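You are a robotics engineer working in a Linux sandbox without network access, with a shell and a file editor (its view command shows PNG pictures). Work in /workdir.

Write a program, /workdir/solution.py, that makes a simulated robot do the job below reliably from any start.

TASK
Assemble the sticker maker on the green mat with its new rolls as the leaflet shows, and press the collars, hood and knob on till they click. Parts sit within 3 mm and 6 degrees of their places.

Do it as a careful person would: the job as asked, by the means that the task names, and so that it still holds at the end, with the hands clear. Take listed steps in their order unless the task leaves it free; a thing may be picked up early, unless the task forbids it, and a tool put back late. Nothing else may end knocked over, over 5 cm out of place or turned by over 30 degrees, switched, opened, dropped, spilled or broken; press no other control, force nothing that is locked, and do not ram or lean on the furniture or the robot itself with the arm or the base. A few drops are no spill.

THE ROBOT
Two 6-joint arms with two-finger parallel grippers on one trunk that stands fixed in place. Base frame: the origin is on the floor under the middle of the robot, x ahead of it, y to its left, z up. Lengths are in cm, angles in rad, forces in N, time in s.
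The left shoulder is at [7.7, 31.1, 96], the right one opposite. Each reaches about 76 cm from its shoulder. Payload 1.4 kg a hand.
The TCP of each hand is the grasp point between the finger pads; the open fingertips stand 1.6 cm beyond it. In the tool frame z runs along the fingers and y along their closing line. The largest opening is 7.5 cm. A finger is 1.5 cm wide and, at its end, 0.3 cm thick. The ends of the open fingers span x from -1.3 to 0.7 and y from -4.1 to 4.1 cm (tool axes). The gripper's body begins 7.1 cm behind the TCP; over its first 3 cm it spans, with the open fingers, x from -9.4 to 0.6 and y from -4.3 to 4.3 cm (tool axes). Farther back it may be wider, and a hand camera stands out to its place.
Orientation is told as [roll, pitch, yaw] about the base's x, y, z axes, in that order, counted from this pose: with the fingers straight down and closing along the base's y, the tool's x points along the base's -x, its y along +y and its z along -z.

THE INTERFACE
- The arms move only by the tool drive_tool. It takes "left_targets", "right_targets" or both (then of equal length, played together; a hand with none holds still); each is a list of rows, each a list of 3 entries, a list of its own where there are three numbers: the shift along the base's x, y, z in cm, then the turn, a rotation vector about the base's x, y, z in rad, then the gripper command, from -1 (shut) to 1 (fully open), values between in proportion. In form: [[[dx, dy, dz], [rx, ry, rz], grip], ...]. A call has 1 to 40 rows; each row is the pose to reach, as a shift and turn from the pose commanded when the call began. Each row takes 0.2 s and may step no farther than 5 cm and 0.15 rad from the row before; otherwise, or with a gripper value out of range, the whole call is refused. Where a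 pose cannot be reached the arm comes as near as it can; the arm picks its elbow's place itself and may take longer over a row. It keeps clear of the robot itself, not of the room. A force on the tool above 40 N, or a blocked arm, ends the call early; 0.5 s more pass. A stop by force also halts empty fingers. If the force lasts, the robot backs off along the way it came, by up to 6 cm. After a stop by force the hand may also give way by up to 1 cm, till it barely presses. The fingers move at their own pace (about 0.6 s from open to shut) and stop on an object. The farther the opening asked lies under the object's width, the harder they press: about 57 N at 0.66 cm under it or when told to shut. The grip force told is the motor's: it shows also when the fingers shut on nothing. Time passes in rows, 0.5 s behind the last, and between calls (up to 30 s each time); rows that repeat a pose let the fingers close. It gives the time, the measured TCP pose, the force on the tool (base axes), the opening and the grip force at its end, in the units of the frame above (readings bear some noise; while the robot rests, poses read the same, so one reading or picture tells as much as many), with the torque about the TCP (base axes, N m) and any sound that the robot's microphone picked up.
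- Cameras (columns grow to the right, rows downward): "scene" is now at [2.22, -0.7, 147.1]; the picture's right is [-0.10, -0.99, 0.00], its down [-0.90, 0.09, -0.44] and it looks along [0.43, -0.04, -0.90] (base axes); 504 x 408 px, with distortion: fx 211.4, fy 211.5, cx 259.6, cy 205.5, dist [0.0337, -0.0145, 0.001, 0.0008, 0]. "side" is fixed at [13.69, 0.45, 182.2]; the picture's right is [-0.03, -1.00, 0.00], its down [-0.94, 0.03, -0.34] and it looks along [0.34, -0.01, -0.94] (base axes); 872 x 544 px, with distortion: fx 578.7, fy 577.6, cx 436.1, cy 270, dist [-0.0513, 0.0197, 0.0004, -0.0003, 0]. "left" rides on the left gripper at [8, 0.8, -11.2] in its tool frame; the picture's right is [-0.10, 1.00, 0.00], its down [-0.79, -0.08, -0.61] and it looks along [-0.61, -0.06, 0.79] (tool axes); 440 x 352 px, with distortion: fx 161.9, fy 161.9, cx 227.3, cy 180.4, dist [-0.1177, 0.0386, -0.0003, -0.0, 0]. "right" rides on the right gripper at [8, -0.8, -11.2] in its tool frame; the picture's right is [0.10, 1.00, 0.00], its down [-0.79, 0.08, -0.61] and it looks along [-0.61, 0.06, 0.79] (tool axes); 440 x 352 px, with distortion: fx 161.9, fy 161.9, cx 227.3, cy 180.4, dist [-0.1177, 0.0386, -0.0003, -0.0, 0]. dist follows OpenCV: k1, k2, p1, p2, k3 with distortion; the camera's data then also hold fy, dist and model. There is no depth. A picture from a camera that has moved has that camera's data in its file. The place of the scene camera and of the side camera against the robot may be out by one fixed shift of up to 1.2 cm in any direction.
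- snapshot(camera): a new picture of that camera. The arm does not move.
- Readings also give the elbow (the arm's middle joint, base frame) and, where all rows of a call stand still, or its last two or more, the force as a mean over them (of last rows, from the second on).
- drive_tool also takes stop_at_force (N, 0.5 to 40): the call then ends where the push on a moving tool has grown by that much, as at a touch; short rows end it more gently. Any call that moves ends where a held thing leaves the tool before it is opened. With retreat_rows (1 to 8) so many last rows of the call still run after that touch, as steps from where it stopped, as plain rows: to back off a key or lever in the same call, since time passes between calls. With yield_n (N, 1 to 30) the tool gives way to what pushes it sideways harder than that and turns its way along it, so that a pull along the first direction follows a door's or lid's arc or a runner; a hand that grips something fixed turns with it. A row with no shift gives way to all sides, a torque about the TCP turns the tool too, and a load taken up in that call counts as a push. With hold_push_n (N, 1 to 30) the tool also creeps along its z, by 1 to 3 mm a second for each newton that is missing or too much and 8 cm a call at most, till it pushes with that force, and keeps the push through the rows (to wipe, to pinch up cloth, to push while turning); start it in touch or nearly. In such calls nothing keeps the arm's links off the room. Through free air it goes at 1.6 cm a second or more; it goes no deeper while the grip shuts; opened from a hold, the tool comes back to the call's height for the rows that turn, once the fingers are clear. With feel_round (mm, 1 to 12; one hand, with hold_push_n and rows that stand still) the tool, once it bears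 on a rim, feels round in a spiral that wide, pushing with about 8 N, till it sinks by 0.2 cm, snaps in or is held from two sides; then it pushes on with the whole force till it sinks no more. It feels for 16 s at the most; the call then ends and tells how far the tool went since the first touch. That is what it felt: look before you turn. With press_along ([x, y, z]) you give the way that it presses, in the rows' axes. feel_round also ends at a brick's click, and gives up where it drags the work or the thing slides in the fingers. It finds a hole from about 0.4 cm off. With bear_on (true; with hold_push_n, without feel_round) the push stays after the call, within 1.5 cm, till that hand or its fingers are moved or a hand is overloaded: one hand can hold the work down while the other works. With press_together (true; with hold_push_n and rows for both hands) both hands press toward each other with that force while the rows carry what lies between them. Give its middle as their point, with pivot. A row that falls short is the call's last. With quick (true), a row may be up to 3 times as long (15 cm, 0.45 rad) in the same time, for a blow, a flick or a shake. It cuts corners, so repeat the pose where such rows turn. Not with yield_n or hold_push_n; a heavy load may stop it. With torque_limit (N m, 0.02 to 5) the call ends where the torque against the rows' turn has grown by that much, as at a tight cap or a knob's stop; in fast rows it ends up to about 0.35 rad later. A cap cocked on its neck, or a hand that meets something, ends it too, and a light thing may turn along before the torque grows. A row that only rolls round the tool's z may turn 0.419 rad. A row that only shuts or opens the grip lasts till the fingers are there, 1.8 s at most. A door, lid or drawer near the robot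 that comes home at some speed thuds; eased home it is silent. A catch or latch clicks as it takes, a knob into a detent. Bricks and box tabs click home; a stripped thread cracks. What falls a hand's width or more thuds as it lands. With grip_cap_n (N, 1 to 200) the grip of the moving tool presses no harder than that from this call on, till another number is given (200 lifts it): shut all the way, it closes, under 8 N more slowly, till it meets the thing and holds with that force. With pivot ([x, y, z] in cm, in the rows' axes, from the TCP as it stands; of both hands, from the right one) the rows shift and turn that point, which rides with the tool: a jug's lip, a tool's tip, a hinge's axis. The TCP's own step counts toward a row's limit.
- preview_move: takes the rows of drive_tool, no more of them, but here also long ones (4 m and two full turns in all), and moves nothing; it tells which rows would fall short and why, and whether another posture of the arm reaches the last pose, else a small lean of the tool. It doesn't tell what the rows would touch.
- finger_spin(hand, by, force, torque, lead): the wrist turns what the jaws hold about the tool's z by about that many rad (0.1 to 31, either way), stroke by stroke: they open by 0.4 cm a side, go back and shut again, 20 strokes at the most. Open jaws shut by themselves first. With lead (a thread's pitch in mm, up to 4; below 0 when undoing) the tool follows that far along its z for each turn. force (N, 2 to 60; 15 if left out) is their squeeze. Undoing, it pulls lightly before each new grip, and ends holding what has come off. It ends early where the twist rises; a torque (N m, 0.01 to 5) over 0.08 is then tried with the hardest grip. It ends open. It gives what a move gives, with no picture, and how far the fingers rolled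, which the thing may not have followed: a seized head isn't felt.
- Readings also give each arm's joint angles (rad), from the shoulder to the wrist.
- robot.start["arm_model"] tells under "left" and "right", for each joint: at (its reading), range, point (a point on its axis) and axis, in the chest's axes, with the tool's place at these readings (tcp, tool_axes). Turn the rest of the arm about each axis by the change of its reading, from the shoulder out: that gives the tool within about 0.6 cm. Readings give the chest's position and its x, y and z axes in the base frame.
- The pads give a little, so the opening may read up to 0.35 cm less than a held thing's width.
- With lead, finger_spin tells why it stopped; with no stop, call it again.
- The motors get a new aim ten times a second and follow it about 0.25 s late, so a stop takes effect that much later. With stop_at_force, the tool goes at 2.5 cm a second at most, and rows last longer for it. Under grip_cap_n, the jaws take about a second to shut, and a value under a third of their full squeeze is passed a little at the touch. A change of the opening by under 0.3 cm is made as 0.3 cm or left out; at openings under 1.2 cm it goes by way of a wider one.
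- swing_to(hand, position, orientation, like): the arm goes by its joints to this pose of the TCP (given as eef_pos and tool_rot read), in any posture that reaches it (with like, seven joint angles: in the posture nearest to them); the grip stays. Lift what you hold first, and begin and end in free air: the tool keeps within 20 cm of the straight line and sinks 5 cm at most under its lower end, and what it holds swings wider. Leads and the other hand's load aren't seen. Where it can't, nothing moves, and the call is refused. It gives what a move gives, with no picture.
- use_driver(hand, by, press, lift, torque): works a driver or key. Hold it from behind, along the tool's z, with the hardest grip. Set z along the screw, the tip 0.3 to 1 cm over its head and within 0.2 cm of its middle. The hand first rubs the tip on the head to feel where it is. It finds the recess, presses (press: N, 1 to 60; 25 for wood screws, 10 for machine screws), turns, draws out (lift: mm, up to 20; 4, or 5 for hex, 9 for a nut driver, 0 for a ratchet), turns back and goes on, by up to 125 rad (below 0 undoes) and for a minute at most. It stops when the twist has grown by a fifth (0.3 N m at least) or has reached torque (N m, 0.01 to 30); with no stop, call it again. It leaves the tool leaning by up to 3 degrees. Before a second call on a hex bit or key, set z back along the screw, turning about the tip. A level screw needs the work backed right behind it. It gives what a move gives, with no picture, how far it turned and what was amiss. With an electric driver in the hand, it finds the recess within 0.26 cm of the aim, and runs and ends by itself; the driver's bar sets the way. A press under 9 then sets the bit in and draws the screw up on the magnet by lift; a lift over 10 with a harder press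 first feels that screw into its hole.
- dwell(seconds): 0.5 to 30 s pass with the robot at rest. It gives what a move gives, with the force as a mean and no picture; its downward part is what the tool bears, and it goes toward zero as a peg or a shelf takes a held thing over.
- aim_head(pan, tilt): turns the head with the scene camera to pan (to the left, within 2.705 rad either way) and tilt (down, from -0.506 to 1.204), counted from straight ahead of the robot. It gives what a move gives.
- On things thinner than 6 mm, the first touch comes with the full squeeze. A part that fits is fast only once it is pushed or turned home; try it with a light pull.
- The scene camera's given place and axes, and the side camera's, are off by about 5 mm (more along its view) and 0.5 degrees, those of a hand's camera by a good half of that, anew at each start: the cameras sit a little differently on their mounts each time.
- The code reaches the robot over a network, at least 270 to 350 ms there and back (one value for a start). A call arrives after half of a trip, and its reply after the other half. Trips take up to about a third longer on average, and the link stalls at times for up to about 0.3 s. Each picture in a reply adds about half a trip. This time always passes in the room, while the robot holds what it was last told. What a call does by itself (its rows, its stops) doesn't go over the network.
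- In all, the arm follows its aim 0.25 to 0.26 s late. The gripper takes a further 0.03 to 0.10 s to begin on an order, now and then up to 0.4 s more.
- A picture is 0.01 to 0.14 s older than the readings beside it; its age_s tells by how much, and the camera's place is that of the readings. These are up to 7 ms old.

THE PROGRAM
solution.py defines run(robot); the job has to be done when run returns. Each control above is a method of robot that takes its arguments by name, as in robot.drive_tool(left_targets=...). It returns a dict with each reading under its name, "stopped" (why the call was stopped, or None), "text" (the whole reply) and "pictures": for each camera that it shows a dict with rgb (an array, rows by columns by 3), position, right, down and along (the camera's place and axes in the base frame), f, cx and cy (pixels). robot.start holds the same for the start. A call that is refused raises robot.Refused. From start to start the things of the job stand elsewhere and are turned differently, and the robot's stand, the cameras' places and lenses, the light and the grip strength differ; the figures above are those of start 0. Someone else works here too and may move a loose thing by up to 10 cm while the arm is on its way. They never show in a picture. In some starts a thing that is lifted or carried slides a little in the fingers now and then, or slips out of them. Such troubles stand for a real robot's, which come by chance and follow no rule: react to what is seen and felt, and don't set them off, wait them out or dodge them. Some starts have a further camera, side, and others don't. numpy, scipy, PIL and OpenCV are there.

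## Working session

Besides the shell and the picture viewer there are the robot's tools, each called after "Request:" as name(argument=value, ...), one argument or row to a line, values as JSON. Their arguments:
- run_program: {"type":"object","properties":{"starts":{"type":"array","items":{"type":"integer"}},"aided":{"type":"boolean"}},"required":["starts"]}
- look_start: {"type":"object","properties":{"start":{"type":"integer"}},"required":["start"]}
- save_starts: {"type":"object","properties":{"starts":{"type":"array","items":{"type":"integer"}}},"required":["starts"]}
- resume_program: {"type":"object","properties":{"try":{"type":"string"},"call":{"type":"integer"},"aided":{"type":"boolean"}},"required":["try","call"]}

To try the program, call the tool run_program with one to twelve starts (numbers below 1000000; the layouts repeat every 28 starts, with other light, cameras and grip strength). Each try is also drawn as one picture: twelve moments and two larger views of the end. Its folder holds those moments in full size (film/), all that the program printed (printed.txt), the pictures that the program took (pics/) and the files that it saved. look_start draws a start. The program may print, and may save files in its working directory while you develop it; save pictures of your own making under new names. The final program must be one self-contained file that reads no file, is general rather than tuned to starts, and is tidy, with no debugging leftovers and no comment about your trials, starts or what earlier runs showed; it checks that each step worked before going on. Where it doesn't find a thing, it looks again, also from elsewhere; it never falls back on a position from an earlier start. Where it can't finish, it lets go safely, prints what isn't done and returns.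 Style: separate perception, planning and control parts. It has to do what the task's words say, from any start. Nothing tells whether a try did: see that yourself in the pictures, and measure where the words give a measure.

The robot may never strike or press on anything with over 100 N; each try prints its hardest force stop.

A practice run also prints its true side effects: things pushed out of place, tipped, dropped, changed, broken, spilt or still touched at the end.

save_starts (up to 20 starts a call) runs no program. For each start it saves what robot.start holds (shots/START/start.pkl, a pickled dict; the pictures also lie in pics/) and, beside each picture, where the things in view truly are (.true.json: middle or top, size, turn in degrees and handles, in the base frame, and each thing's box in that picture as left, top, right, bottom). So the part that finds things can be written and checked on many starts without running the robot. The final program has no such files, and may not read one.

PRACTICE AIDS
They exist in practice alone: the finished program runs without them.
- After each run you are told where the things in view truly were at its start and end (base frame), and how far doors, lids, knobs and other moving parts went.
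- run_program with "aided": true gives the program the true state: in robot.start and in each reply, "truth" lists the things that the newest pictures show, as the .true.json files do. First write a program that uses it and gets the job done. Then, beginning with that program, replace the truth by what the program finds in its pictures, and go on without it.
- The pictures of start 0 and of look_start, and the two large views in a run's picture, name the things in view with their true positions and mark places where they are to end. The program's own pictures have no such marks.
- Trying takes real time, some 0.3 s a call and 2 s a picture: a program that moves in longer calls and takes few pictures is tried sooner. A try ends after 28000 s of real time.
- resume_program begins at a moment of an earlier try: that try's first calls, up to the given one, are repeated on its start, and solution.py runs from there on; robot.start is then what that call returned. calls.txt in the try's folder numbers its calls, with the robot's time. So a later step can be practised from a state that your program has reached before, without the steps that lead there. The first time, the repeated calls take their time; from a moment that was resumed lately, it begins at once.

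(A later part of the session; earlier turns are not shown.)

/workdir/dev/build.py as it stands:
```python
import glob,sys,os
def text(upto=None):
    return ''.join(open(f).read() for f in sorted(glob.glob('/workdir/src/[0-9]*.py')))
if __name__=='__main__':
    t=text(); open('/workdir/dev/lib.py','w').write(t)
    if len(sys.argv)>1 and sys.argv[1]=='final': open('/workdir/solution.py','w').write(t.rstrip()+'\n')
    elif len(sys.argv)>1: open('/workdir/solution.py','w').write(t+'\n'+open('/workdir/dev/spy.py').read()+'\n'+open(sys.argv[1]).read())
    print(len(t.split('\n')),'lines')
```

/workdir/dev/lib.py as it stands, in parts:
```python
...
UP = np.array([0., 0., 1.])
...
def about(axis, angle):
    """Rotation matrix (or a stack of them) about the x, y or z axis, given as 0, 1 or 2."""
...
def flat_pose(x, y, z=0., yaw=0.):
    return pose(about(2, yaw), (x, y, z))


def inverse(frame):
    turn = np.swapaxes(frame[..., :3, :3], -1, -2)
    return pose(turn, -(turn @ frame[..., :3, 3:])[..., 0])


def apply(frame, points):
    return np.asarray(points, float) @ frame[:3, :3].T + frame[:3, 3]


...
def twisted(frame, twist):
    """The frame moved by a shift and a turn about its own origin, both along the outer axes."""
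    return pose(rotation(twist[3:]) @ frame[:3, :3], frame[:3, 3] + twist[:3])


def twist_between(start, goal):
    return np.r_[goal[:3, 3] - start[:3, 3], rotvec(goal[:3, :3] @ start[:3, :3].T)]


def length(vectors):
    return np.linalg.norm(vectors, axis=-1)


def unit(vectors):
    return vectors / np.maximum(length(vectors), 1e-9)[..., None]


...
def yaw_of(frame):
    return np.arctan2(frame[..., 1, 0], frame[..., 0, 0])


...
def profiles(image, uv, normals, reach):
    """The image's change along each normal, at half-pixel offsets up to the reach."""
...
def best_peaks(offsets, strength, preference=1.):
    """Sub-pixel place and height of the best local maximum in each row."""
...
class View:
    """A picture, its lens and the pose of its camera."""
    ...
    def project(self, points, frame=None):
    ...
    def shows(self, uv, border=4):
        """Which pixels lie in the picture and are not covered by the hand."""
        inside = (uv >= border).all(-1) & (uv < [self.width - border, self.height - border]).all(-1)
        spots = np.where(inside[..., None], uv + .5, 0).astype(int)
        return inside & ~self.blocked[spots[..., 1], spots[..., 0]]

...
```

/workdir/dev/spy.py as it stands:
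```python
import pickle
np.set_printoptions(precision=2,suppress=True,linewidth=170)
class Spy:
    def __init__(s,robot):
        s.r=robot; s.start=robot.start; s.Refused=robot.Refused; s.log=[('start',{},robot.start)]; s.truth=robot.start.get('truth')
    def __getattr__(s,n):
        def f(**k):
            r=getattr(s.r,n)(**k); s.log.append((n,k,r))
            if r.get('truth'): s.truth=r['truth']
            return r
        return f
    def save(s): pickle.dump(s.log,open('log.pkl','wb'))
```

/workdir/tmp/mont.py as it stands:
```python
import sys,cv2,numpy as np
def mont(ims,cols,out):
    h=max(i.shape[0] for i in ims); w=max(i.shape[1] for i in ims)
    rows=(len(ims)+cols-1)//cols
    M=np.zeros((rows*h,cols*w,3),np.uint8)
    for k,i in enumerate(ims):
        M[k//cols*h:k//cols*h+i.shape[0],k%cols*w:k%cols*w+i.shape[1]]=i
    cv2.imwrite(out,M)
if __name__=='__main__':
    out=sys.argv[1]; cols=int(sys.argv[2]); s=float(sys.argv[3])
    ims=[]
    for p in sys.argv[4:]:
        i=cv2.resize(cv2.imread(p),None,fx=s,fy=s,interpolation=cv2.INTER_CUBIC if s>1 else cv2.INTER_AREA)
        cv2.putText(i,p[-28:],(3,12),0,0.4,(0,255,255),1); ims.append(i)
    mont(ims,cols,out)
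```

Request:
run_program(
  starts=[0,4,5,12,13,14,15,17,18,20,25,27],
  aided=true,
)

```text
start 0: the program ran to its end; ended at 55 s after 33 calls; force stops 0; side effects: none; picture: runs/011_start0/film.png
truly, at the start (base frame, cm): sticker maker base middle [62.2, -4.1, 77.8], turned -16.0 degrees; adhesive roll middle [55.5, 19.4, 76.8], turned -180.0 degrees; pinch roller middle [39.9, -4.6, 76.8], turned -124.0 degrees; backing paper roll middle [47.7, 11.1, 76.8], turned -178.0 degrees; pinch roller middle [68.1, 18.9, 76.8], turned 40.0 degrees; take-up spool middle [47.0, 27.4, 78.2], turned -85.0 degrees; exit guide middle [44.5, -8.0, 76.9], turned -90.0 degrees; retaining collar middle [38.3, 25.3, 75.0], turned -49.0 degrees; retaining collar middle [39.5, 14.7, 75.4], turned 162.0 degrees; clear hood middle [61.0, -24.2, 78.5], turned -90.0 degrees; winding knob middle [41.4, -18.8, 75.8], turned -122.0 degrees
truly, at the end (base frame, cm): sticker maker base middle [62.2, -4.1, 77.8], turned -16.0 degrees; adhesive roll middle [55.5, 19.4, 76.8], turned -180.0 degrees; pinch roller middle [39.9, -4.6, 76.8], turned -124.0 degrees; backing paper roll middle [47.7, 11.1, 76.8], turned -178.0 degrees; pinch roller middle [68.1, 18.9, 76.8], turned 40.0 degrees; take-up spool middle [47.0, 27.4, 78.2], turned -85.0 degrees; exit guide middle [44.5, -8.0, 76.9], turned -90.0 degrees; retaining collar middle [38.3, 25.3, 75.0], turned -49.0 degrees; retaining collar middle [39.5, 14.7, 75.4], turned 162.0 degrees; clear hood middle [61.0, -24.2, 78.5], turned -90.0 degrees; winding knob middle [41.4, -18.8, 75.8], turned -122.0 degrees

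start 4: the program ran to its end; ended at 56 s after 33 calls; force stops 0; side effects: none; picture: runs/011_start4/film.png
truly, at the start (base frame, cm): sticker maker base middle [53.5, -7.0, 77.8], turned -90.0 degrees; adhesive roll middle [67.4, 22.6, 76.5], turned 106.0 degrees; pinch roller middle [30.9, -2.7, 75.0], turned 90.0 degrees; backing paper roll middle [65.5, 15.0, 76.8], turned 177.0 degrees; pinch roller middle [46.4, 24.5, 76.8], turned -47.0 degrees; take-up spool middle [71.0, -7.9, 76.1], turned -88.0 degrees; exit guide middle [39.5, -13.0, 76.9], turned -90.0 degrees; retaining collar middle [34.3, 22.0, 75.4], turned 85.0 degrees; retaining collar middle [39.7, 20.8, 75.4], turned -105.0 degrees; clear hood middle [59.8, -31.4, 78.5], turned -78.0 degrees; winding knob middle [35.4, -30.8, 75.8], turned 160.0 degrees; green project board middle [50.0, -7.0, 74.9], turned -90.0 degrees
truly, at the end (base frame, cm): sticker maker base middle [53.5, -7.0, 77.8], turned -90.0 degrees; adhesive roll middle [67.4, 22.6, 76.5], turned 106.0 degrees; pinch roller middle [30.9, -2.7, 75.0], turned 90.0 degrees; backing paper roll middle [65.5, 15.0, 76.8], turned 177.0 degrees; pinch roller middle [46.4, 24.5, 76.8], turned -47.0 degrees; take-up spool middle [71.0, -7.9, 76.1], turned -88.0 degrees; exit guide middle [39.5, -13.0, 76.9], turned -90.0 degrees; retaining collar middle [34.3, 22.0, 75.4], turned 85.0 degrees; retaining collar middle [39.7, 20.8, 75.4], turned -105.0 degrees; clear hood middle [59.8, -31.4, 78.5], turned -78.0 degrees; winding knob middle [35.4, -30.8, 75.8], turned 160.0 degrees

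start 5: the program ran to its end; ended at 58 s after 33 calls; force stops 0; side effects: none; picture: runs/011_start5/film.png
truly, at the start (base frame, cm): sticker maker base middle [48.7, 0.0, 77.8], turned 25.0 degrees; adhesive roll middle [38.5, 22.2, 76.8], turned -105.0 degrees; pinch roller middle [57.9, 16.8, 75.0], turned 88.0 degrees; backing paper roll middle [30.4, 26.0, 76.8], turned -175.0 degrees; pinch roller middle [47.9, 33.5, 75.0], turned 12.0 degrees; take-up spool middle [23.7, 6.3, 78.2], turned 113.0 degrees; exit guide middle [28.9, -7.9, 76.9], turned -89.0 degrees; retaining collar middle [53.3, 28.9, 75.4], turned -111.0 degrees; retaining collar middle [34.3, 16.1, 75.4], turned -104.0 degrees; clear hood middle [43.7, -20.8, 78.5], turned -167.0 degrees; winding knob middle [28.9, -13.5, 75.8], turned -74.0 degrees; green project board middle [39.3, -1.8, 74.9], turned -89.0 degrees; sticker maker leaflet middle [73.7, -3.3, 87.3], turned -88.0 degrees
truly, at the end (base frame, cm): sticker maker base middle [48.7, 0.0, 77.8], turned 25.0 degrees; adhesive roll middle [38.5, 22.2, 76.8], turned -105.0 degrees; pinch roller middle [57.9, 16.8, 75.0], turned 88.0 degrees; backing paper roll middle [30.4, 26.0, 76.8], turned -175.0 degrees; pinch roller middle [47.9, 33.5, 75.0], turned 12.0 degrees; take-up spool middle [23.7, 6.3, 78.2], turned 113.0 degrees; exit guide middle [28.9, -7.9, 76.9], turned -89.0 degrees; retaining collar middle [53.3, 28.9, 75.4], turned -111.0 degrees; retaining collar middle [34.3, 16.1, 75.4], turned -104.0 degrees; clear hood middle [43.7, -20.8, 78.5], turned -167.0 degrees; winding knob middle [28.9, -13.5, 75.8], turned -74.0 degrees

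start 12: the program ran to its end; ended at 60 s after 33 calls; force stops 0; side effects: none; picture: runs/011_start12/film.png
truly, at the start (base frame, cm): sticker maker base middle [43.5, -2.0, 77.8], turned -90.0 degrees; adhesive roll middle [30.8, 21.9, 76.8], turned -153.0 degrees; pinch roller middle [36.9, 12.4, 76.8], turned 127.0 degrees; backing paper roll middle [44.2, 11.9, 76.8], turned -64.0 degrees; pinch roller middle [25.4, -3.8, 76.8], turned 76.0 degrees; take-up spool middle [54.3, 4.5, 78.2], turned 165.0 degrees; exit guide middle [29.5, -8.0, 76.9], turned -90.0 degrees; retaining collar middle [29.6, 2.9, 75.4], turned -174.0 degrees; retaining collar middle [49.1, 27.5, 75.4], turned 117.0 degrees; clear hood middle [44.0, -22.3, 78.5], turned 6.0 degrees; winding knob middle [23.4, 7.5, 75.6], turned 107.0 degrees; green project board middle [40.0, -2.0, 74.9], turned -90.0 degrees
truly, at the end (base frame, cm): sticker maker base middle [43.5, -2.0, 77.8], turned -90.0 degrees; adhesive roll middle [30.8, 21.9, 76.8], turned -153.0 degrees; pinch roller middle [36.9, 12.4, 76.8], turned 127.0 degrees; backing paper roll middle [44.2, 11.9, 76.8], turned -64.0 degrees; pinch roller middle [25.4, -3.8, 76.8], turned 76.0 degrees; take-up spool middle [54.3, 4.5, 78.2], turned 165.0 degrees; exit guide middle [29.5, -8.0, 76.9], turned -90.0 degrees; retaining collar middle [29.6, 2.9, 75.4], turned -174.0 degrees; retaining collar middle [49.1, 27.5, 75.4], turned 117.0 degrees; clear hood middle [44.0, -22.3, 78.5], turned 6.0 degrees; winding knob middle [23.4, 7.5, 75.6], turned 107.0 degrees

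start 13: the program ran to its end; ended at 59 s after 33 calls; force stops 0; side effects: none; picture: runs/011_start13/film.png
truly, at the start (base frame, cm): sticker maker base middle [54.0, -1.8, 77.8], turned 110.0 degrees; adhesive roll middle [43.0, 32.0, 76.6], turned 84.0 degrees; pinch roller middle [54.6, 26.7, 76.8], turned 146.0 degrees; backing paper roll middle [46.0, 15.3, 76.8], turned -2.0 degrees; pinch roller middle [31.6, -12.2, 76.8], turned 109.0 degrees; take-up spool middle [29.6, 14.2, 78.2], turned 51.0 degrees; exit guide middle [34.5, -8.0, 76.9], turned -90.0 degrees; retaining collar middle [60.1, 19.9, 75.4], turned -82.0 degrees; retaining collar middle [51.3, 21.2, 75.4], turned -28.0 degrees; clear hood middle [49.4, -28.2, 78.5], turned 80.0 degrees; winding knob middle [28.3, -18.1, 75.5], turned -37.0 degrees; green project board middle [45.0, -2.0, 74.9], turned -90.0 degrees
truly, at the end (base frame, cm): sticker maker base middle [54.0, -1.8, 77.8], turned 110.0 degrees; adhesive roll middle [43.0, 32.0, 76.6], turned 84.0 degrees; pinch roller middle [54.6, 26.7, 76.8], turned 146.0 degrees; backing paper roll middle [46.0, 15.3, 76.8], turned -2.0 degrees; pinch roller middle [31.6, -12.2, 76.8], turned 109.0 degrees; take-up spool middle [29.6, 14.2, 78.2], turned 51.0 degrees; exit guide middle [34.5, -8.0, 76.9], turned -90.0 degrees; retaining collar middle [60.1, 19.9, 75.4], turned -82.0 degrees; retaining collar middle [51.3, 21.2, 75.4], turned -28.0 degrees; clear hood middle [49.4, -28.2, 78.5], turned 80.0 degrees; winding knob middle [28.3, -18.1, 75.5], turned -37.0 degrees
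right (9, 27) True 3.763348844019718

start 14: the program ran to its end; ended at 59 s after 33 calls; force stops 0; side effects: none; picture: runs/011_start14/film.png
truly, at the start (base frame, cm): sticker maker base middle [47.3, -14.0, 77.8], turned -89.0 degrees; adhesive roll middle [45.2, 15.1, 76.8], turned -11.0 degrees; pinch roller middle [33.4, -12.0, 76.8], turned -2.0 degrees; backing paper roll middle [53.3, 8.9, 76.8], turned 27.0 degrees; pinch roller middle [38.4, 16.2, 76.8], turned -152.0 degrees; take-up spool middle [28.4, -21.8, 78.2], turned 77.0 degrees; exit guide middle [33.4, -20.3, 76.9], turned -89.0 degrees; retaining collar middle [52.2, 17.1, 75.4], turned 77.0 degrees; retaining collar middle [32.1, -15.5, 75.4], turned 2.0 degrees; clear hood middle [53.0, -32.9, 78.5], turned -9.0 degrees; winding knob middle [28.2, -28.6, 75.8], turned 90.0 degrees; green project board middle [43.8, -14.1, 74.9], turned -89.0 degrees
truly, at the end (base frame, cm): sticker maker base middle [47.3, -14.0, 77.8], turned -89.0 degrees; adhesive roll middle [45.2, 15.1, 76.8], turned -11.0 degrees; pinch roller middle [33.4, -12.0, 76.8], turned -2.0 degrees; backing paper roll middle [53.3, 8.9, 76.8], turned 27.0 degrees; pinch roller middle [38.4, 16.2, 76.8], turned -152.0 degrees; take-up spool middle [28.4, -21.8, 78.2], turned 77.0 degrees; exit guide middle [33.4, -20.3, 76.9], turned -89.0 degrees; retaining collar middle [52.2, 17.1, 75.4], turned 77.0 degrees; retaining collar middle [32.1, -15.5, 75.4], turned 2.0 degrees; clear hood middle [53.0, -32.9, 78.5], turned -9.0 degrees; winding knob middle [28.2, -28.6, 75.8], turned 90.0 degrees

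start 15: the program ran to its end; ended at 58 s after 33 calls; force stops 0; side effects: none; picture: runs/011_start15/film.png
truly, at the start (base frame, cm): sticker maker base middle [48.6, 3.4, 77.8], turned -91.0 degrees; adhesive roll middle [62.6, 26.1, 76.6], turned -61.0 degrees; pinch roller middle [63.6, 11.5, 75.0], turned -102.0 degrees; backing paper roll middle [62.1, 1.7, 76.6], turned -25.0 degrees; pinch roller middle [38.9, 13.9, 76.8], turned -123.0 degrees; take-up spool middle [34.6, 29.6, 78.2], turned 86.0 degrees; exit guide middle [34.5, -2.2, 76.9], turned -91.0 degrees; retaining collar middle [28.7, 14.7, 75.0], turned -140.0 degrees; retaining collar middle [34.0, 14.8, 75.4], turned 105.0 degrees; clear hood middle [56.3, -18.0, 78.5], turned -100.0 degrees; winding knob middle [35.0, -23.7, 75.8], turned 41.0 degrees; green project board middle [45.2, 3.5, 74.9], turned -91.0 degrees
truly, at the end (base frame, cm): sticker maker base middle [48.6, 3.4, 77.8], turned -91.0 degrees; adhesive roll middle [62.6, 26.1, 76.6], turned -61.0 degrees; pinch roller middle [63.6, 11.5, 75.0], turned -102.0 degrees; backing paper roll middle [62.1, 1.7, 76.6], turned -25.0 degrees; pinch roller middle [38.9, 13.9, 76.8], turned -123.0 degrees; take-up spool middle [34.6, 29.6, 78.2], turned 86.0 degrees; exit guide middle [34.5, -2.2, 76.9], turned -91.0 degrees; retaining collar middle [28.7, 14.7, 75.0], turned -140.0 degrees; retaining collar middle [34.0, 14.8, 75.4], turned 105.0 degrees; clear hood middle [56.3, -18.0, 78.5], turned -100.0 degrees; winding knob middle [35.0, -23.7, 75.8], turned 41.0 degrees

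start 17: the program ran to its end; ended at 59 s after 33 calls; force stops 0; side effects: none; picture: runs/011_start17/film.png
truly, at the start (base frame, cm): sticker maker base middle [42.9, 0.3, 77.8], turned 93.0 degrees; adhesive roll middle [30.4, 13.9, 76.8], turned -152.0 degrees; pinch roller middle [21.5, 3.2, 75.0], turned -89.0 degrees; backing paper roll middle [45.5, 29.8, 76.8], turned 99.0 degrees; pinch roller middle [24.6, 10.3, 76.8], turned 1.0 degrees; take-up spool middle [61.5, 22.5, 76.1], turned -93.0 degrees; exit guide middle [29.5, -3.0, 76.9], turned -90.0 degrees; retaining collar middle [56.4, 32.0, 75.2], turned 125.0 degrees; retaining collar middle [39.8, 21.4, 75.4], turned -109.0 degrees; clear hood middle [44.1, -21.5, 78.5], turned -107.0 degrees; winding knob middle [24.2, -16.7, 75.8], turned 111.0 degrees; green project board middle [40.0, 3.0, 74.9], turned -90.0 degrees; sticker maker leaflet middle [71.5, -5.2, 87.3], turned -89.0 degrees
truly, at the end (base frame, cm): sticker maker base middle [42.9, 0.3, 77.8], turned 93.0 degrees; adhesive roll middle [30.4, 13.9, 76.8], turned -152.0 degrees; pinch roller middle [21.5, 3.2, 75.0], turned -89.0 degrees; backing paper roll middle [45.5, 29.8, 76.8], turned 99.0 degrees; pinch roller middle [24.6, 10.3, 76.8], turned 1.0 degrees; take-up spool middle [61.5, 22.5, 76.1], turned -93.0 degrees; exit guide middle [29.5, -3.0, 76.9], turned -90.0 degrees; retaining collar middle [56.4, 32.0, 75.2], turned 125.0 degrees; retaining collar middle [39.8, 21.4, 75.4], turned -109.0 degrees; clear hood middle [44.1, -21.5, 78.5], turned -107.0 degrees; winding knob middle [24.2, -16.7, 75.8], turned 111.0 degrees

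start 18: the program ran to its end; ended at 53 s after 33 calls; force stops 0; side effects: none; picture: runs/011_start18/film.png
truly, at the start (base frame, cm): sticker maker base middle [53.5, 3.0, 77.8], turned -90.0 degrees; adhesive roll middle [58.0, 28.5, 76.8], turned -90.0 degrees; pinch roller middle [53.0, 25.2, 76.8], turned -117.0 degrees; backing paper roll middle [55.0, 17.8, 76.8], turned -169.0 degrees; pinch roller middle [41.8, 14.4, 76.8], turned 44.0 degrees; take-up spool middle [57.1, 41.6, 76.1], turned -12.0 degrees; exit guide middle [39.5, -3.0, 76.9], turned -90.0 degrees; retaining collar middle [66.4, 24.1, 75.1], turned -54.0 degrees; retaining collar middle [36.4, 28.0, 75.4], turned -145.0 degrees; clear hood middle [55.4, -22.6, 78.5], turned 113.0 degrees; winding knob middle [33.4, 9.7, 75.6], turned -108.0 degrees; green project board middle [50.0, 3.0, 74.9], turned -90.0 degrees
truly, at the end (base frame, cm): sticker maker base middle [53.5, 3.0, 77.8], turned -90.0 degrees; adhesive roll middle [58.0, 28.5, 76.8], turned -90.0 degrees; pinch roller middle [53.0, 25.2, 76.8], turned -117.0 degrees; backing paper roll middle [55.0, 17.8, 76.8], turned -169.0 degrees; pinch roller middle [41.8, 14.4, 76.8], turned 44.0 degrees; take-up spool middle [57.1, 41.6, 76.1], turned -12.0 degrees; exit guide middle [39.5, -3.0, 76.9], turned -90.0 degrees; retaining collar middle [66.4, 24.1, 75.1], turned -54.0 degrees; retaining collar middle [36.4, 28.0, 75.4], turned -145.0 degrees; clear hood middle [55.4, -22.6, 78.5], turned 113.0 degrees; winding knob middle [33.4, 9.7, 75.6], turned -108.0 degrees

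start 20: the program ran to its end; ended at 57 s after 33 calls; force stops 0; side effects: none; picture: runs/011_start20/film.png
truly, at the start (base frame, cm): sticker maker base middle [46.1, -1.3, 77.8], turned 60.0 degrees; adhesive roll middle [47.0, 26.9, 76.8], turned 6.0 degrees; pinch roller middle [36.5, -19.5, 76.8], turned -12.0 degrees; backing paper roll middle [55.3, 19.4, 76.8], turned -55.0 degrees; pinch roller middle [31.7, 11.4, 76.8], turned -43.0 degrees; take-up spool middle [38.7, 21.0, 78.2], turned 126.0 degrees; exit guide middle [29.5, -8.0, 76.9], turned -90.0 degrees; retaining collar middle [30.9, 25.9, 75.4], turned -162.0 degrees; retaining collar middle [23.6, 8.0, 75.2], turned -95.0 degrees; clear hood middle [46.0, -24.2, 78.5], turned -90.0 degrees; winding knob middle [29.9, -16.1, 75.8], turned 37.0 degrees; green project board middle [40.0, -2.0, 74.9], turned -90.0 degrees; sticker maker leaflet middle [71.4, 9.1, 87.3], turned -88.0 degrees
truly, at the end (base frame, cm): sticker maker base middle [46.1, -1.3, 77.8], turned 60.0 degrees; adhesive roll middle [47.0, 26.9, 76.8], turned 6.0 degrees; pinch roller middle [36.5, -19.5, 76.8], turned -12.0 degrees; backing paper roll middle [55.3, 19.4, 76.8], turned -55.0 degrees; pinch roller middle [31.7, 11.4, 76.8], turned -43.0 degrees; take-up spool middle [38.7, 21.0, 78.2], turned 126.0 degrees; exit guide middle [29.5, -8.0, 76.9], turned -90.0 degrees; retaining collar middle [30.9, 25.9, 75.4], turned -162.0 degrees; retaining collar middle [23.6, 8.0, 75.2], turned -95.0 degrees; clear hood middle [46.0, -24.2, 78.5], turned -90.0 degrees; winding knob middle [29.9, -16.1, 75.8], turned 37.0 degrees

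start 25: the program ran to its end; ended at 59 s after 33 calls; force stops 0; side effects: none; picture: runs/011_start25/film.png
truly, at the start (base frame, cm): sticker maker base middle [65.8, -3.4, 77.8], turned 83.0 degrees; adhesive roll middle [62.8, 27.6, 76.8], turned -5.0 degrees; pinch roller middle [36.4, 21.2, 75.0], turned 94.0 degrees; backing paper roll middle [59.8, 11.7, 76.8], turned -26.0 degrees; pinch roller middle [53.9, 26.3, 76.8], turned -25.0 degrees; take-up spool middle [44.9, 25.3, 78.2], turned -84.0 degrees; exit guide middle [44.5, -8.7, 76.9], turned -91.0 degrees; retaining collar middle [42.1, 14.3, 75.4], turned -140.0 degrees; retaining collar middle [46.2, -12.8, 75.4], turned -179.0 degrees; clear hood middle [51.3, -26.6, 78.5], turned -99.0 degrees; winding knob middle [39.4, -4.1, 75.8], turned 90.0 degrees; green project board middle [55.1, -2.9, 74.9], turned -91.0 degrees
truly, at the end (base frame, cm): sticker maker base middle [65.8, -3.4, 77.8], turned 83.0 degrees; adhesive roll middle [62.8, 27.6, 76.8], turned -5.0 degrees; pinch roller middle [36.4, 21.2, 75.0], turned 94.0 degrees; backing paper roll middle [59.8, 11.7, 76.8], turned -26.0 degrees; pinch roller middle [53.9, 26.3, 76.8], turned -25.0 degrees; take-up spool middle [44.9, 25.3, 78.2], turned -84.0 degrees; exit guide middle [44.5, -8.7, 76.9], turned -91.0 degrees; retaining collar middle [42.1, 14.3, 75.4], turned -140.0 degrees; retaining collar middle [46.2, -12.8, 75.4], turned -179.0 degrees; clear hood middle [57.6, -27.1, 78.5], turned -98.0 degrees; winding knob middle [39.4, -4.1, 75.8], turned 90.0 degrees

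start 27: the program ran to its end; ended at 58 s after 33 calls; force stops 0; side effects: none; picture: runs/011_start27/film.png
truly, at the start (base frame, cm): sticker maker base middle [52.1, 3.8, 77.6], turned -1.0 degrees; adhesive roll middle [57.0, 20.7, 76.6], turned -25.0 degrees; pinch roller middle [30.1, 30.5, 76.8], turned -76.0 degrees; backing paper roll middle [38.2, 25.5, 76.8], turned -6.0 degrees; pinch roller middle [43.9, 21.3, 76.8], turned -15.0 degrees; take-up spool middle [47.5, 14.6, 78.2], turned 166.0 degrees; exit guide middle [29.5, -3.0, 76.9], turned -90.0 degrees; retaining collar middle [55.5, 33.3, 75.4], turned 78.0 degrees; retaining collar middle [25.6, 25.4, 75.4], turned 44.0 degrees; clear hood middle [45.8, -23.1, 78.5], turned 94.0 degrees; winding knob middle [23.1, -14.0, 75.5], turned -65.0 degrees; green project board middle [40.0, 3.0, 74.9], turned -90.0 degrees
truly, at the end (base frame, cm): sticker maker base middle [52.1, 3.8, 77.6], turned -1.0 degrees; adhesive roll middle [57.0, 20.7, 76.6], turned -25.0 degrees; pinch roller middle [30.1, 30.5, 76.8], turned -76.0 degrees; backing paper roll middle [38.2, 25.5, 76.8], turned -6.0 degrees; pinch roller middle [43.9, 21.3, 76.8], turned -15.0 degrees; take-up spool middle [47.5, 14.6, 78.2], turned 166.0 degrees; exit guide middle [29.5, -3.0, 76.9], turned -90.0 degrees; retaining collar middle [55.5, 33.3, 75.4], turned 78.0 degrees; retaining collar middle [25.6, 25.4, 75.4], turned 44.0 degrees; clear hood middle [45.8, -23.1, 78.5], turned 94.0 degrees; winding knob middle [23.1, -14.0, 75.5], turned -65.0 degrees
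```

```bash
cd /workdir/src; cat > 30_shapes.py <<'E'

# =============================================================================================
# Perception: the shapes of the parts, and fitting them to edges in the pictures
# =============================================================================================

# Upright solids in a part's own frame, whose origin is the middle of its underside.
# A cylinder or box of no height is only a line on a face, such as the rim of a hole.
Cylinder = namedtuple('Cylinder', 'x y radius low high')
Box = namedtuple('Box', 'x y half_x half_y low high')

PLATE_TOP = 1.
ROLLER_PINS = [Cylinder(1.2, y, .29, PLATE_TOP, 4.23) for y in (1.05, -1.05)]
SPINDLES = [Cylinder(-5.02, y, .6, PLATE_TOP, 4.85) for y in (3.3, -3.3)]
SPINDLE_STUBS = [Cylinder(s.x, s.y, .38, s.high, 5.7) for s in SPINDLES]
SPOOL_PIN = Cylinder(5.5, 3.4, .39, PLATE_TOP, 3.43)
SLOT_BLOCK = Box(5.6, -1.6, 2.1, .56, PLATE_TOP, 2.08)
SLOT = Box(5.6, -1.6, 1.73, .23, 2.08, 2.08)
RAILS = ([Box(0, y, 7., .16, PLATE_TOP, 1.7) for y in (6.45, -6.45)]
         + [Box(x, 0, .16, 5., PLATE_TOP, 1.7) for x in (8.45, -8.45)])
HOOD_SHELL = Box(0, 0, 9., 7., 0, 5.3)
HOOD_BAR = Box(0, 0, 1.98, .69, 5.3, 7.22)
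HOOD_RING = [Cylinder(SPOOL_PIN.x, SPOOL_PIN.y, radius, 5.33, 5.33) for radius in (.8, 1.08)]
HOLDER = Box(0, 0, 2.3, .8, 0, .97)
HOLDER_POSE = flat_pose(-10.5, -6., yaw=np.pi / 2)
SPOOL_FLANGE = Cylinder(0, 0, 2.1, 4.11, 4.45)


def bored(radius, height, *rims):
    return [Cylinder(0, 0, radius, 0, height)] + [Cylinder(0, 0, r, height, height) for r in rims]


SHAPES = {
    'base': [Box(0, 0, 9., 7., 0, PLATE_TOP), SPOOL_PIN, SLOT_BLOCK, SLOT, *ROLLER_PINS, *SPINDLES,
             *SPINDLE_STUBS, *RAILS],
    'roller': bored(1., 3.8, .32),
    'guide': [Box(0, 0, 1.7, .19, 0, 4.)],
    'spool': [Cylinder(0, 0, 2.1, 0, .32), Cylinder(0, 0, 1.18, .32, 4.11), SPOOL_FLANGE,
              Cylinder(0, 0, .69, 4.45, 5.53), Cylinder(0, 0, .4, 5.53, 6.55)],
    'adhesive roll': bored(2.5, 3.8, .62),
    'backing roll': bored(2.5, 3.8, .62),
    'collar': bored(1.18, .95, .38),
    'hood': [HOOD_SHELL, HOOD_BAR, *HOOD_RING],
    'knob': bored(1.7, 1.8),
}


def edge_points(shape, eye, step):
    """Points on a shape's edges and outline as seen from the eye, and the edges' directions."""
    points, directions = [], []

    def add_line(start, end):
        count = int(length(end - start) / step)
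        points.append(start + np.outer((np.arange(count) + .5) / max(count, 1), end - start))
        directions.append(np.tile(unit(end - start), (count, 1)))

    for solid in shape:
        foot, rise = np.array([solid.x, solid.y, solid.low]), UP * (solid.high - solid.low)
        if isinstance(solid, Cylinder):
            angles = np.linspace(0, 2 * np.pi, max(8, int(2 * np.pi * solid.radius / step)), endpoint=False)
            spokes = about(2, angles)
            for z in {solid.low, solid.high}:
                points.append(spokes[..., 0] * solid.radius + [solid.x, solid.y, z])
                directions.append(spokes[..., 1])
            sight = eye - foot
            spread = np.arccos(min(solid.radius / max(length(sight[:2]), 1e-6), 1))
            for angle in np.arctan2(sight[1], sight[0]) + np.array([-spread, spread]):
                start = foot + about(2, angle)[:, 0] * solid.radius
                add_line(start, start + rise)
        else:
            corners = foot + np.array([[1, 1, 0], [1, -1, 0], [-1, -1, 0], [-1, 1, 0]]) * [solid.half_x, solid.half_y, 0]
            for start, end in zip(corners, np.roll(corners, 1, 0)):
                add_line(start, start + rise)
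                for z in {0, rise[2]}:
                    add_line(start + UP * z, end + UP * z)
    return np.vstack(points), np.vstack(directions)


def hides(shape, points, eye, inset=.03):
    """Which points lie behind the shape as seen from the eye, all in the shape's frame."""
    far = length(eye - points)
    way = (eye - points) / far[:, None]
    way = np.where(abs(way) < 1e-9, 1e-9, way)
    hidden = np.zeros(len(points), bool)
    for solid in shape:
        if solid.high == solid.low:
            continue
        span = (np.array([solid.low + inset, solid.high - inset]) - points[:, 2:]) / way[:, 2:]
        enter, leave, offset = span.min(1), span.max(1), points[:, :2] - solid[:2]
        if isinstance(solid, Cylinder):
            a, b = (way[:, :2] ** 2).sum(1), (offset * way[:, :2]).sum(1)
            root = b * b - a * ((offset ** 2).sum(1) - (solid.radius - inset) ** 2)
            half = np.sqrt(np.maximum(root, 0))
            enter = np.maximum(enter, (-b - half) / a)
            leave = np.where(root > 0, np.minimum(leave, (-b + half) / a), -1)
        else:
            for k in (0, 1):
                span = (np.array([-1, 1]) * (solid[2 + k] - inset) - offset[:, k:k + 1]) / way[:, k:k + 1]
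                enter, leave = np.maximum(enter, span.min(1)), np.minimum(leave, span.max(1))
        hidden |= (leave > np.maximum(enter, 0)) & (enter < far)
    return hidden


def covered(points, eye, others, inset=-.1):
    """Which points are hidden by any of the other things, given as (shape, pose)."""
    hidden = np.zeros(len(points), bool)
    for shape, frame in others:
        back = inverse(frame)
        hidden |= hides(shape, apply(back, points), apply(back, eye), inset)
    return hidden


Fit = namedtuple('Fit', 'frame support count spread')
ON_MAT = np.array([1., 1., .01, .002, .002, .3])
ANY_POSE = np.array([1., 1., 1., .4, .4, .3])


def fit_edges(shape, frame, views, doubt=ON_MAT, others=(), reaches=(3, 2, 1.5, 1.5), step=.25):
    """Refines a pose so that the shape's edges lie on edges in the views.

    The doubt tells how far the pose may shift and turn. The support is the share of the
    visible edge points that lie on an edge in the end.
    """
    start, prior = frame, np.diag(1 / np.asarray(doubt) ** 2)
    for reach in reaches:
        jacs, misses, weights = [], [], []
        for view in views:
            eye = apply(inverse(frame), view.eye)
            local, along = edge_points(shape, eye, step)
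            world = apply(frame, local)
            uv = view.project(world)
            seen = view.shows(uv) & ((world - view.eye) @ view.frame[:3, 2] > 3)
            seen[seen] = ~hides(shape, local[seen], eye) & ~covered(world[seen], view.eye, others)
            if seen.sum() < 4:
                continue
            world, uv = world[seen], uv[seen]
            tangents = (view.project(world + .02 * along[seen] @ frame[:3, :3].T) - uv) / .02
            normals = unit(tangents)[:, ::-1] * [1, -1]
            offsets, change = profiles(view.rgb.astype(np.float32), uv, normals, reach)
            miss, height = best_peaks(offsets, length(change), np.exp(-.85 * (offsets[1:-1] / reach) ** 2))
            slope = np.array([((view.project(world + .01 * e) - uv) * normals).sum(1) for e in np.eye(3)]).T / .01
            jacs.append(np.c_[slope, np.cross(world - frame[:3, 3], slope)])
            misses.append(miss)
            weights.append(np.c_[np.clip((height - 3) / 22, 0, 1), np.minimum(length(tangents) * step / 2, 1)])
        if not jacs:
            return Fit(frame, 0., 0, np.asarray(doubt, float))
        jac, miss, (clear, share) = np.vstack(jacs), np.concatenate(misses), np.vstack(weights).T
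        twist, gone = np.zeros(6), twist_between(start, frame)
        for scale in (.6, .45, .3, .3, .3):
            left = miss - jac @ twist
            trust = 6 * clear * share / (1 + (left / (scale * reach)) ** 2)
            information = jac.T @ (jac * trust[:, None]) + prior
            twist = np.linalg.solve(information, jac.T @ (trust * miss) - prior @ gone)
        frame = twisted(frame, twist)
    support = np.average(np.sqrt(clear) * np.exp(-(left / .7) ** 2), weights=share)
    return Fit(frame, support, share.sum(), np.sqrt(np.diag(np.linalg.inv(information))))

E
cat > /workdir/dev/tools.py <<'E'
import pickle,glob,sys,os,time
sys.path.insert(0,'/workdir/tmp'); sys.path.insert(0,'/workdir/dev')
from lib import *
from mont import mont
np.set_printoptions(precision=2,suppress=True,linewidth=170)
KIND={'sticker maker base':'base','adhesive roll':'adhesive roll','pinch roller':'roller','backing paper roll':'backing roll','take-up spool':'spool','exit guide':'guide','retaining collar':'collar','clear hood':'hood','winding knob':'knob'}
def mkview(d):
    v=View.__new__(View); v.__dict__.update(d); return v
def load(run):
    mat,V=pickle.load(open(f'/workdir/runs/{run}/views.pkl','rb')); log=pickle.load(open(f'/workdir/runs/{run}/log.pkl','rb'))
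    return mat,[mkview(d) for d in V],log
def alltruth(log):
    out=[]
    for n,k,r in log[::-1]:
        for t in r.get('truth') or []:
            if not any(o['name']==t['name'] and (length(np.array(o['centre'])-t['centre'])<1 or KIND.get(t['name']) not in('roller','collar')) for o in out): out.append(t)
    return out
def draw(v,things,ctr,s=5,half=45,step=.12,col=(255,255,0)):
    c=np.round(v.project(np.array(ctr,float))).astype(int)-half
    im=cv2.warpAffine(np.ascontiguousarray(v.rgb[...,::-1]),np.array([[s,0,-c[0]*s],[0,s,-c[1]*s]],float),(2*half*s,2*half*s),flags=cv2.INTER_CUBIC)
    for shape,M in things:
        eye=apply(inverse(M),v.eye); P,_=edge_points(shape,eye,step); P=P[~hides(shape,P,eye)]
        for p in (v.project(apply(M,P))-c)*s:
            if abs(p).max()<5000: cv2.circle(im,tuple(np.round(p).astype(int)),0,col,1)
    return im
E
cd /workdir/dev; python build.py; cat > t10.py <<'E'
from tools import *
import fit as F
ims=[]
for run in ('010_start1','011_start12','011_start20','011_start14'):
    mat,V,log=load(run); T=alltruth(log); m=[t for t in T if 'board' in t['name']][0]; Mt=flat_pose(*m['centre'],np.radians(m['yaw']+90))
    for t in T:
        if KIND.get(t['name']) in('spool','knob') and t['tilt']==0:
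            k=KIND[t['name']]; p=apply(inverse(Mt),t['centre']); M=flat_pose(p[0],p[1])
            near=sorted([v for v in V if v.shows(v.project(p))],key=lambda v:length(v.eye-p))[:4]
            f=fit_edges(SHAPES[k],M,near); print(run,k,p,f.frame[:3,3],'%.2f'%f.support,f.count,f.spread)
            for v in near[:3]: ims.append(draw(v,[(SHAPES[k],f.frame)],p,s=6,half=25,step=.2))
mont(ims[:15],5,'../tmp/a.png')
E
python t10.py
```

```text
767 lines
010_start1 spool [ 7.9 13.8  3.3] [ 7.96 13.82  0.  ] 0.44 686.4344094889668 [0.01 0.01 0.01 0.   0.   0.29]
011_start12 spool [14.3  6.5  3.3] [14.33  6.51 -0.01] 0.54 696.529698501884 [0.01 0.01 0.01 0.   0.   0.3 ]
011_start20 spool [-1.3 23.   3.3] [-1.27 23.01  0.02] 0.46 613.3667940048656 [0.01 0.01 0.01 0.   0.   0.3 ]
011_start20 knob [-10.1 -14.1   0.9] [-10.06 -14.11   0.01] 0.64 239.82917250557372 [0.01 0.01 0.01 0.   0.   0.3 ]
011_start14 spool [-15.53  -7.43   3.3 ] [-15.55  -7.39   0.02] 0.50 726.1177913498489 [0.   0.01 0.01 0.   0.   0.3 ]
011_start14 knob [-15.85 -14.23   0.9 ] [-15.92 -14.17   0.01] 0.55 240.67867317956836 [0.01 0.01 0.01 0.   0.   0.3 ]
```

View /workdir/tmp/a.png

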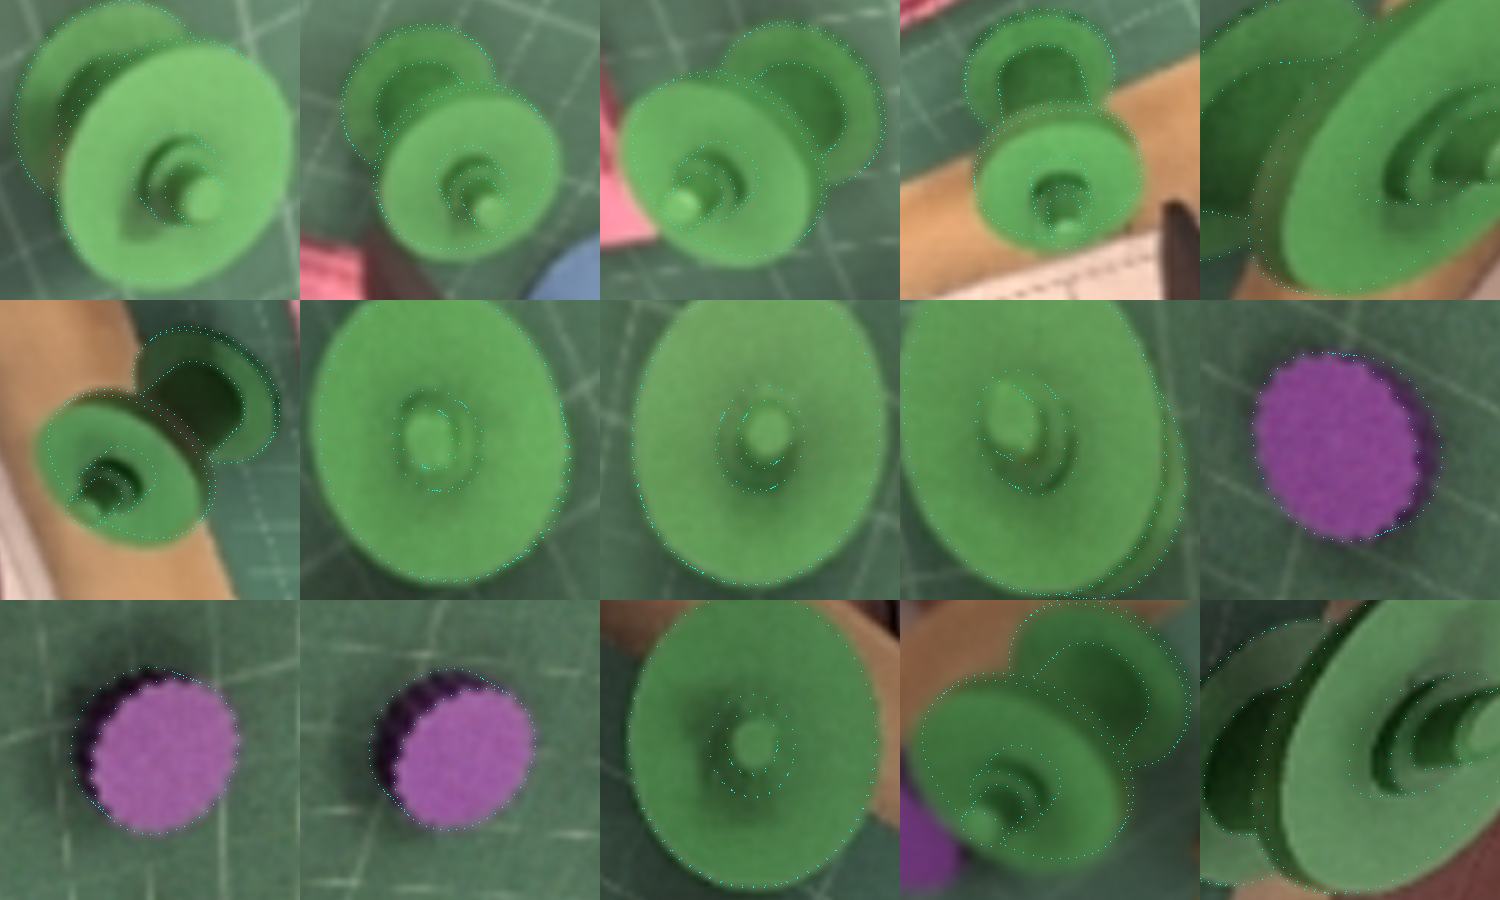

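```bash
cd /workdir/dev; cat > t11.py <<'E'
from tools import *
data={}
for run in ('010_start1','010_start9','011_start12','011_start20','011_start14','011_start5','011_start15','011_start27'):
    mat,V,log=load(run); T=alltruth(log); m=[t for t in T if 'board' in t['name']][0]; Mt=flat_pose(*m['centre'],np.radians(m['yaw']+90))
    for t in T:
        k=KIND.get(t['name'])
        if k and t['tilt']==0:
            p=apply(inverse(Mt),t['centre']); M=flat_pose(p[0],p[1],0,np.radians(t['yaw'])-yaw_of(Mt))
            near=sorted([v for v in V if v.shows(v.project(p))],key=lambda v:length(v.eye-p))[:4]
            f=fit_edges(SHAPES[k],M,near); data.setdefault(k,[]).append((f.frame,near))
def tune(k,fn,x0,nmax=5):
    x=np.array(x0,float); D=data[k][:nmax]
    sc=lambda x:np.mean([fit_edges(fn(x),M,V,reaches=(1.5,),step=.2).support for M,V in D])
    for rng in (.12,.06):
        for i in range(len(x)):
            d=np.linspace(-rng,rng,5); s=np.array([sc(x+np.eye(len(x))[i]*e) for e in d]); p=np.polyfit(d,s,2)
            x[i]+=np.clip(-p[1]/2/p[0],-rng,rng) if p[0]<0 else d[np.argmax(s)]
    print(k,np.round(x,3).tolist(),'%.2f'%sc(x))
C=Cylinder
tune('spool',lambda x:[C(0,0,x[0],0,x[1]),C(0,0,x[2],x[1],x[3]),C(0,0,x[0],x[3],x[4]),C(0,0,x[5],x[4],x[6]),C(0,0,x[7],x[6],x[8])],[2.1,.32,1.18,4.15,4.85,.69,5.53,.4,6.55])
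tune('knob',lambda x:bored(*x),[1.65,1.8])
tune('collar',lambda x:bored(*x),[1.15,.95,.38],8)
tune('roller',lambda x:bored(*x),[1,3.8,.32],8)
tune('guide',lambda x:[Box(0,0,x[0],x[1],0,x[2])],[1.7,.19,4])
tune('hood',lambda x:[Box(0,0,9,7,0,x[0]),Box(0,0,x[1],x[2],x[0],x[3]),C(x[4],x[5],x[6],x[0],x[0]),C(x[4],x[5],x[7],x[0],x[0])],[5.3,1.98,.69,7.22,5.55,3.4,.8,1.08],4)
E
time python t11.py
```

```text
spool [2.094, 0.304, 1.189, 4.09, 4.997, 0.693, 5.498, 0.391, 6.435] 0.68
knob [1.649, 1.806] 0.73
collar [1.182, 0.944, 0.36] 0.73
roller [0.998, 3.802, 0.296] 0.83
guide [1.702, 0.193, 3.975] 0.66
hood [5.32, 1.92, 0.608, 7.171, 5.541, 3.432, 0.812, 1.14] 0.56
real	0m16.077s
user	0m16.174s
sys	0m0.096s
```

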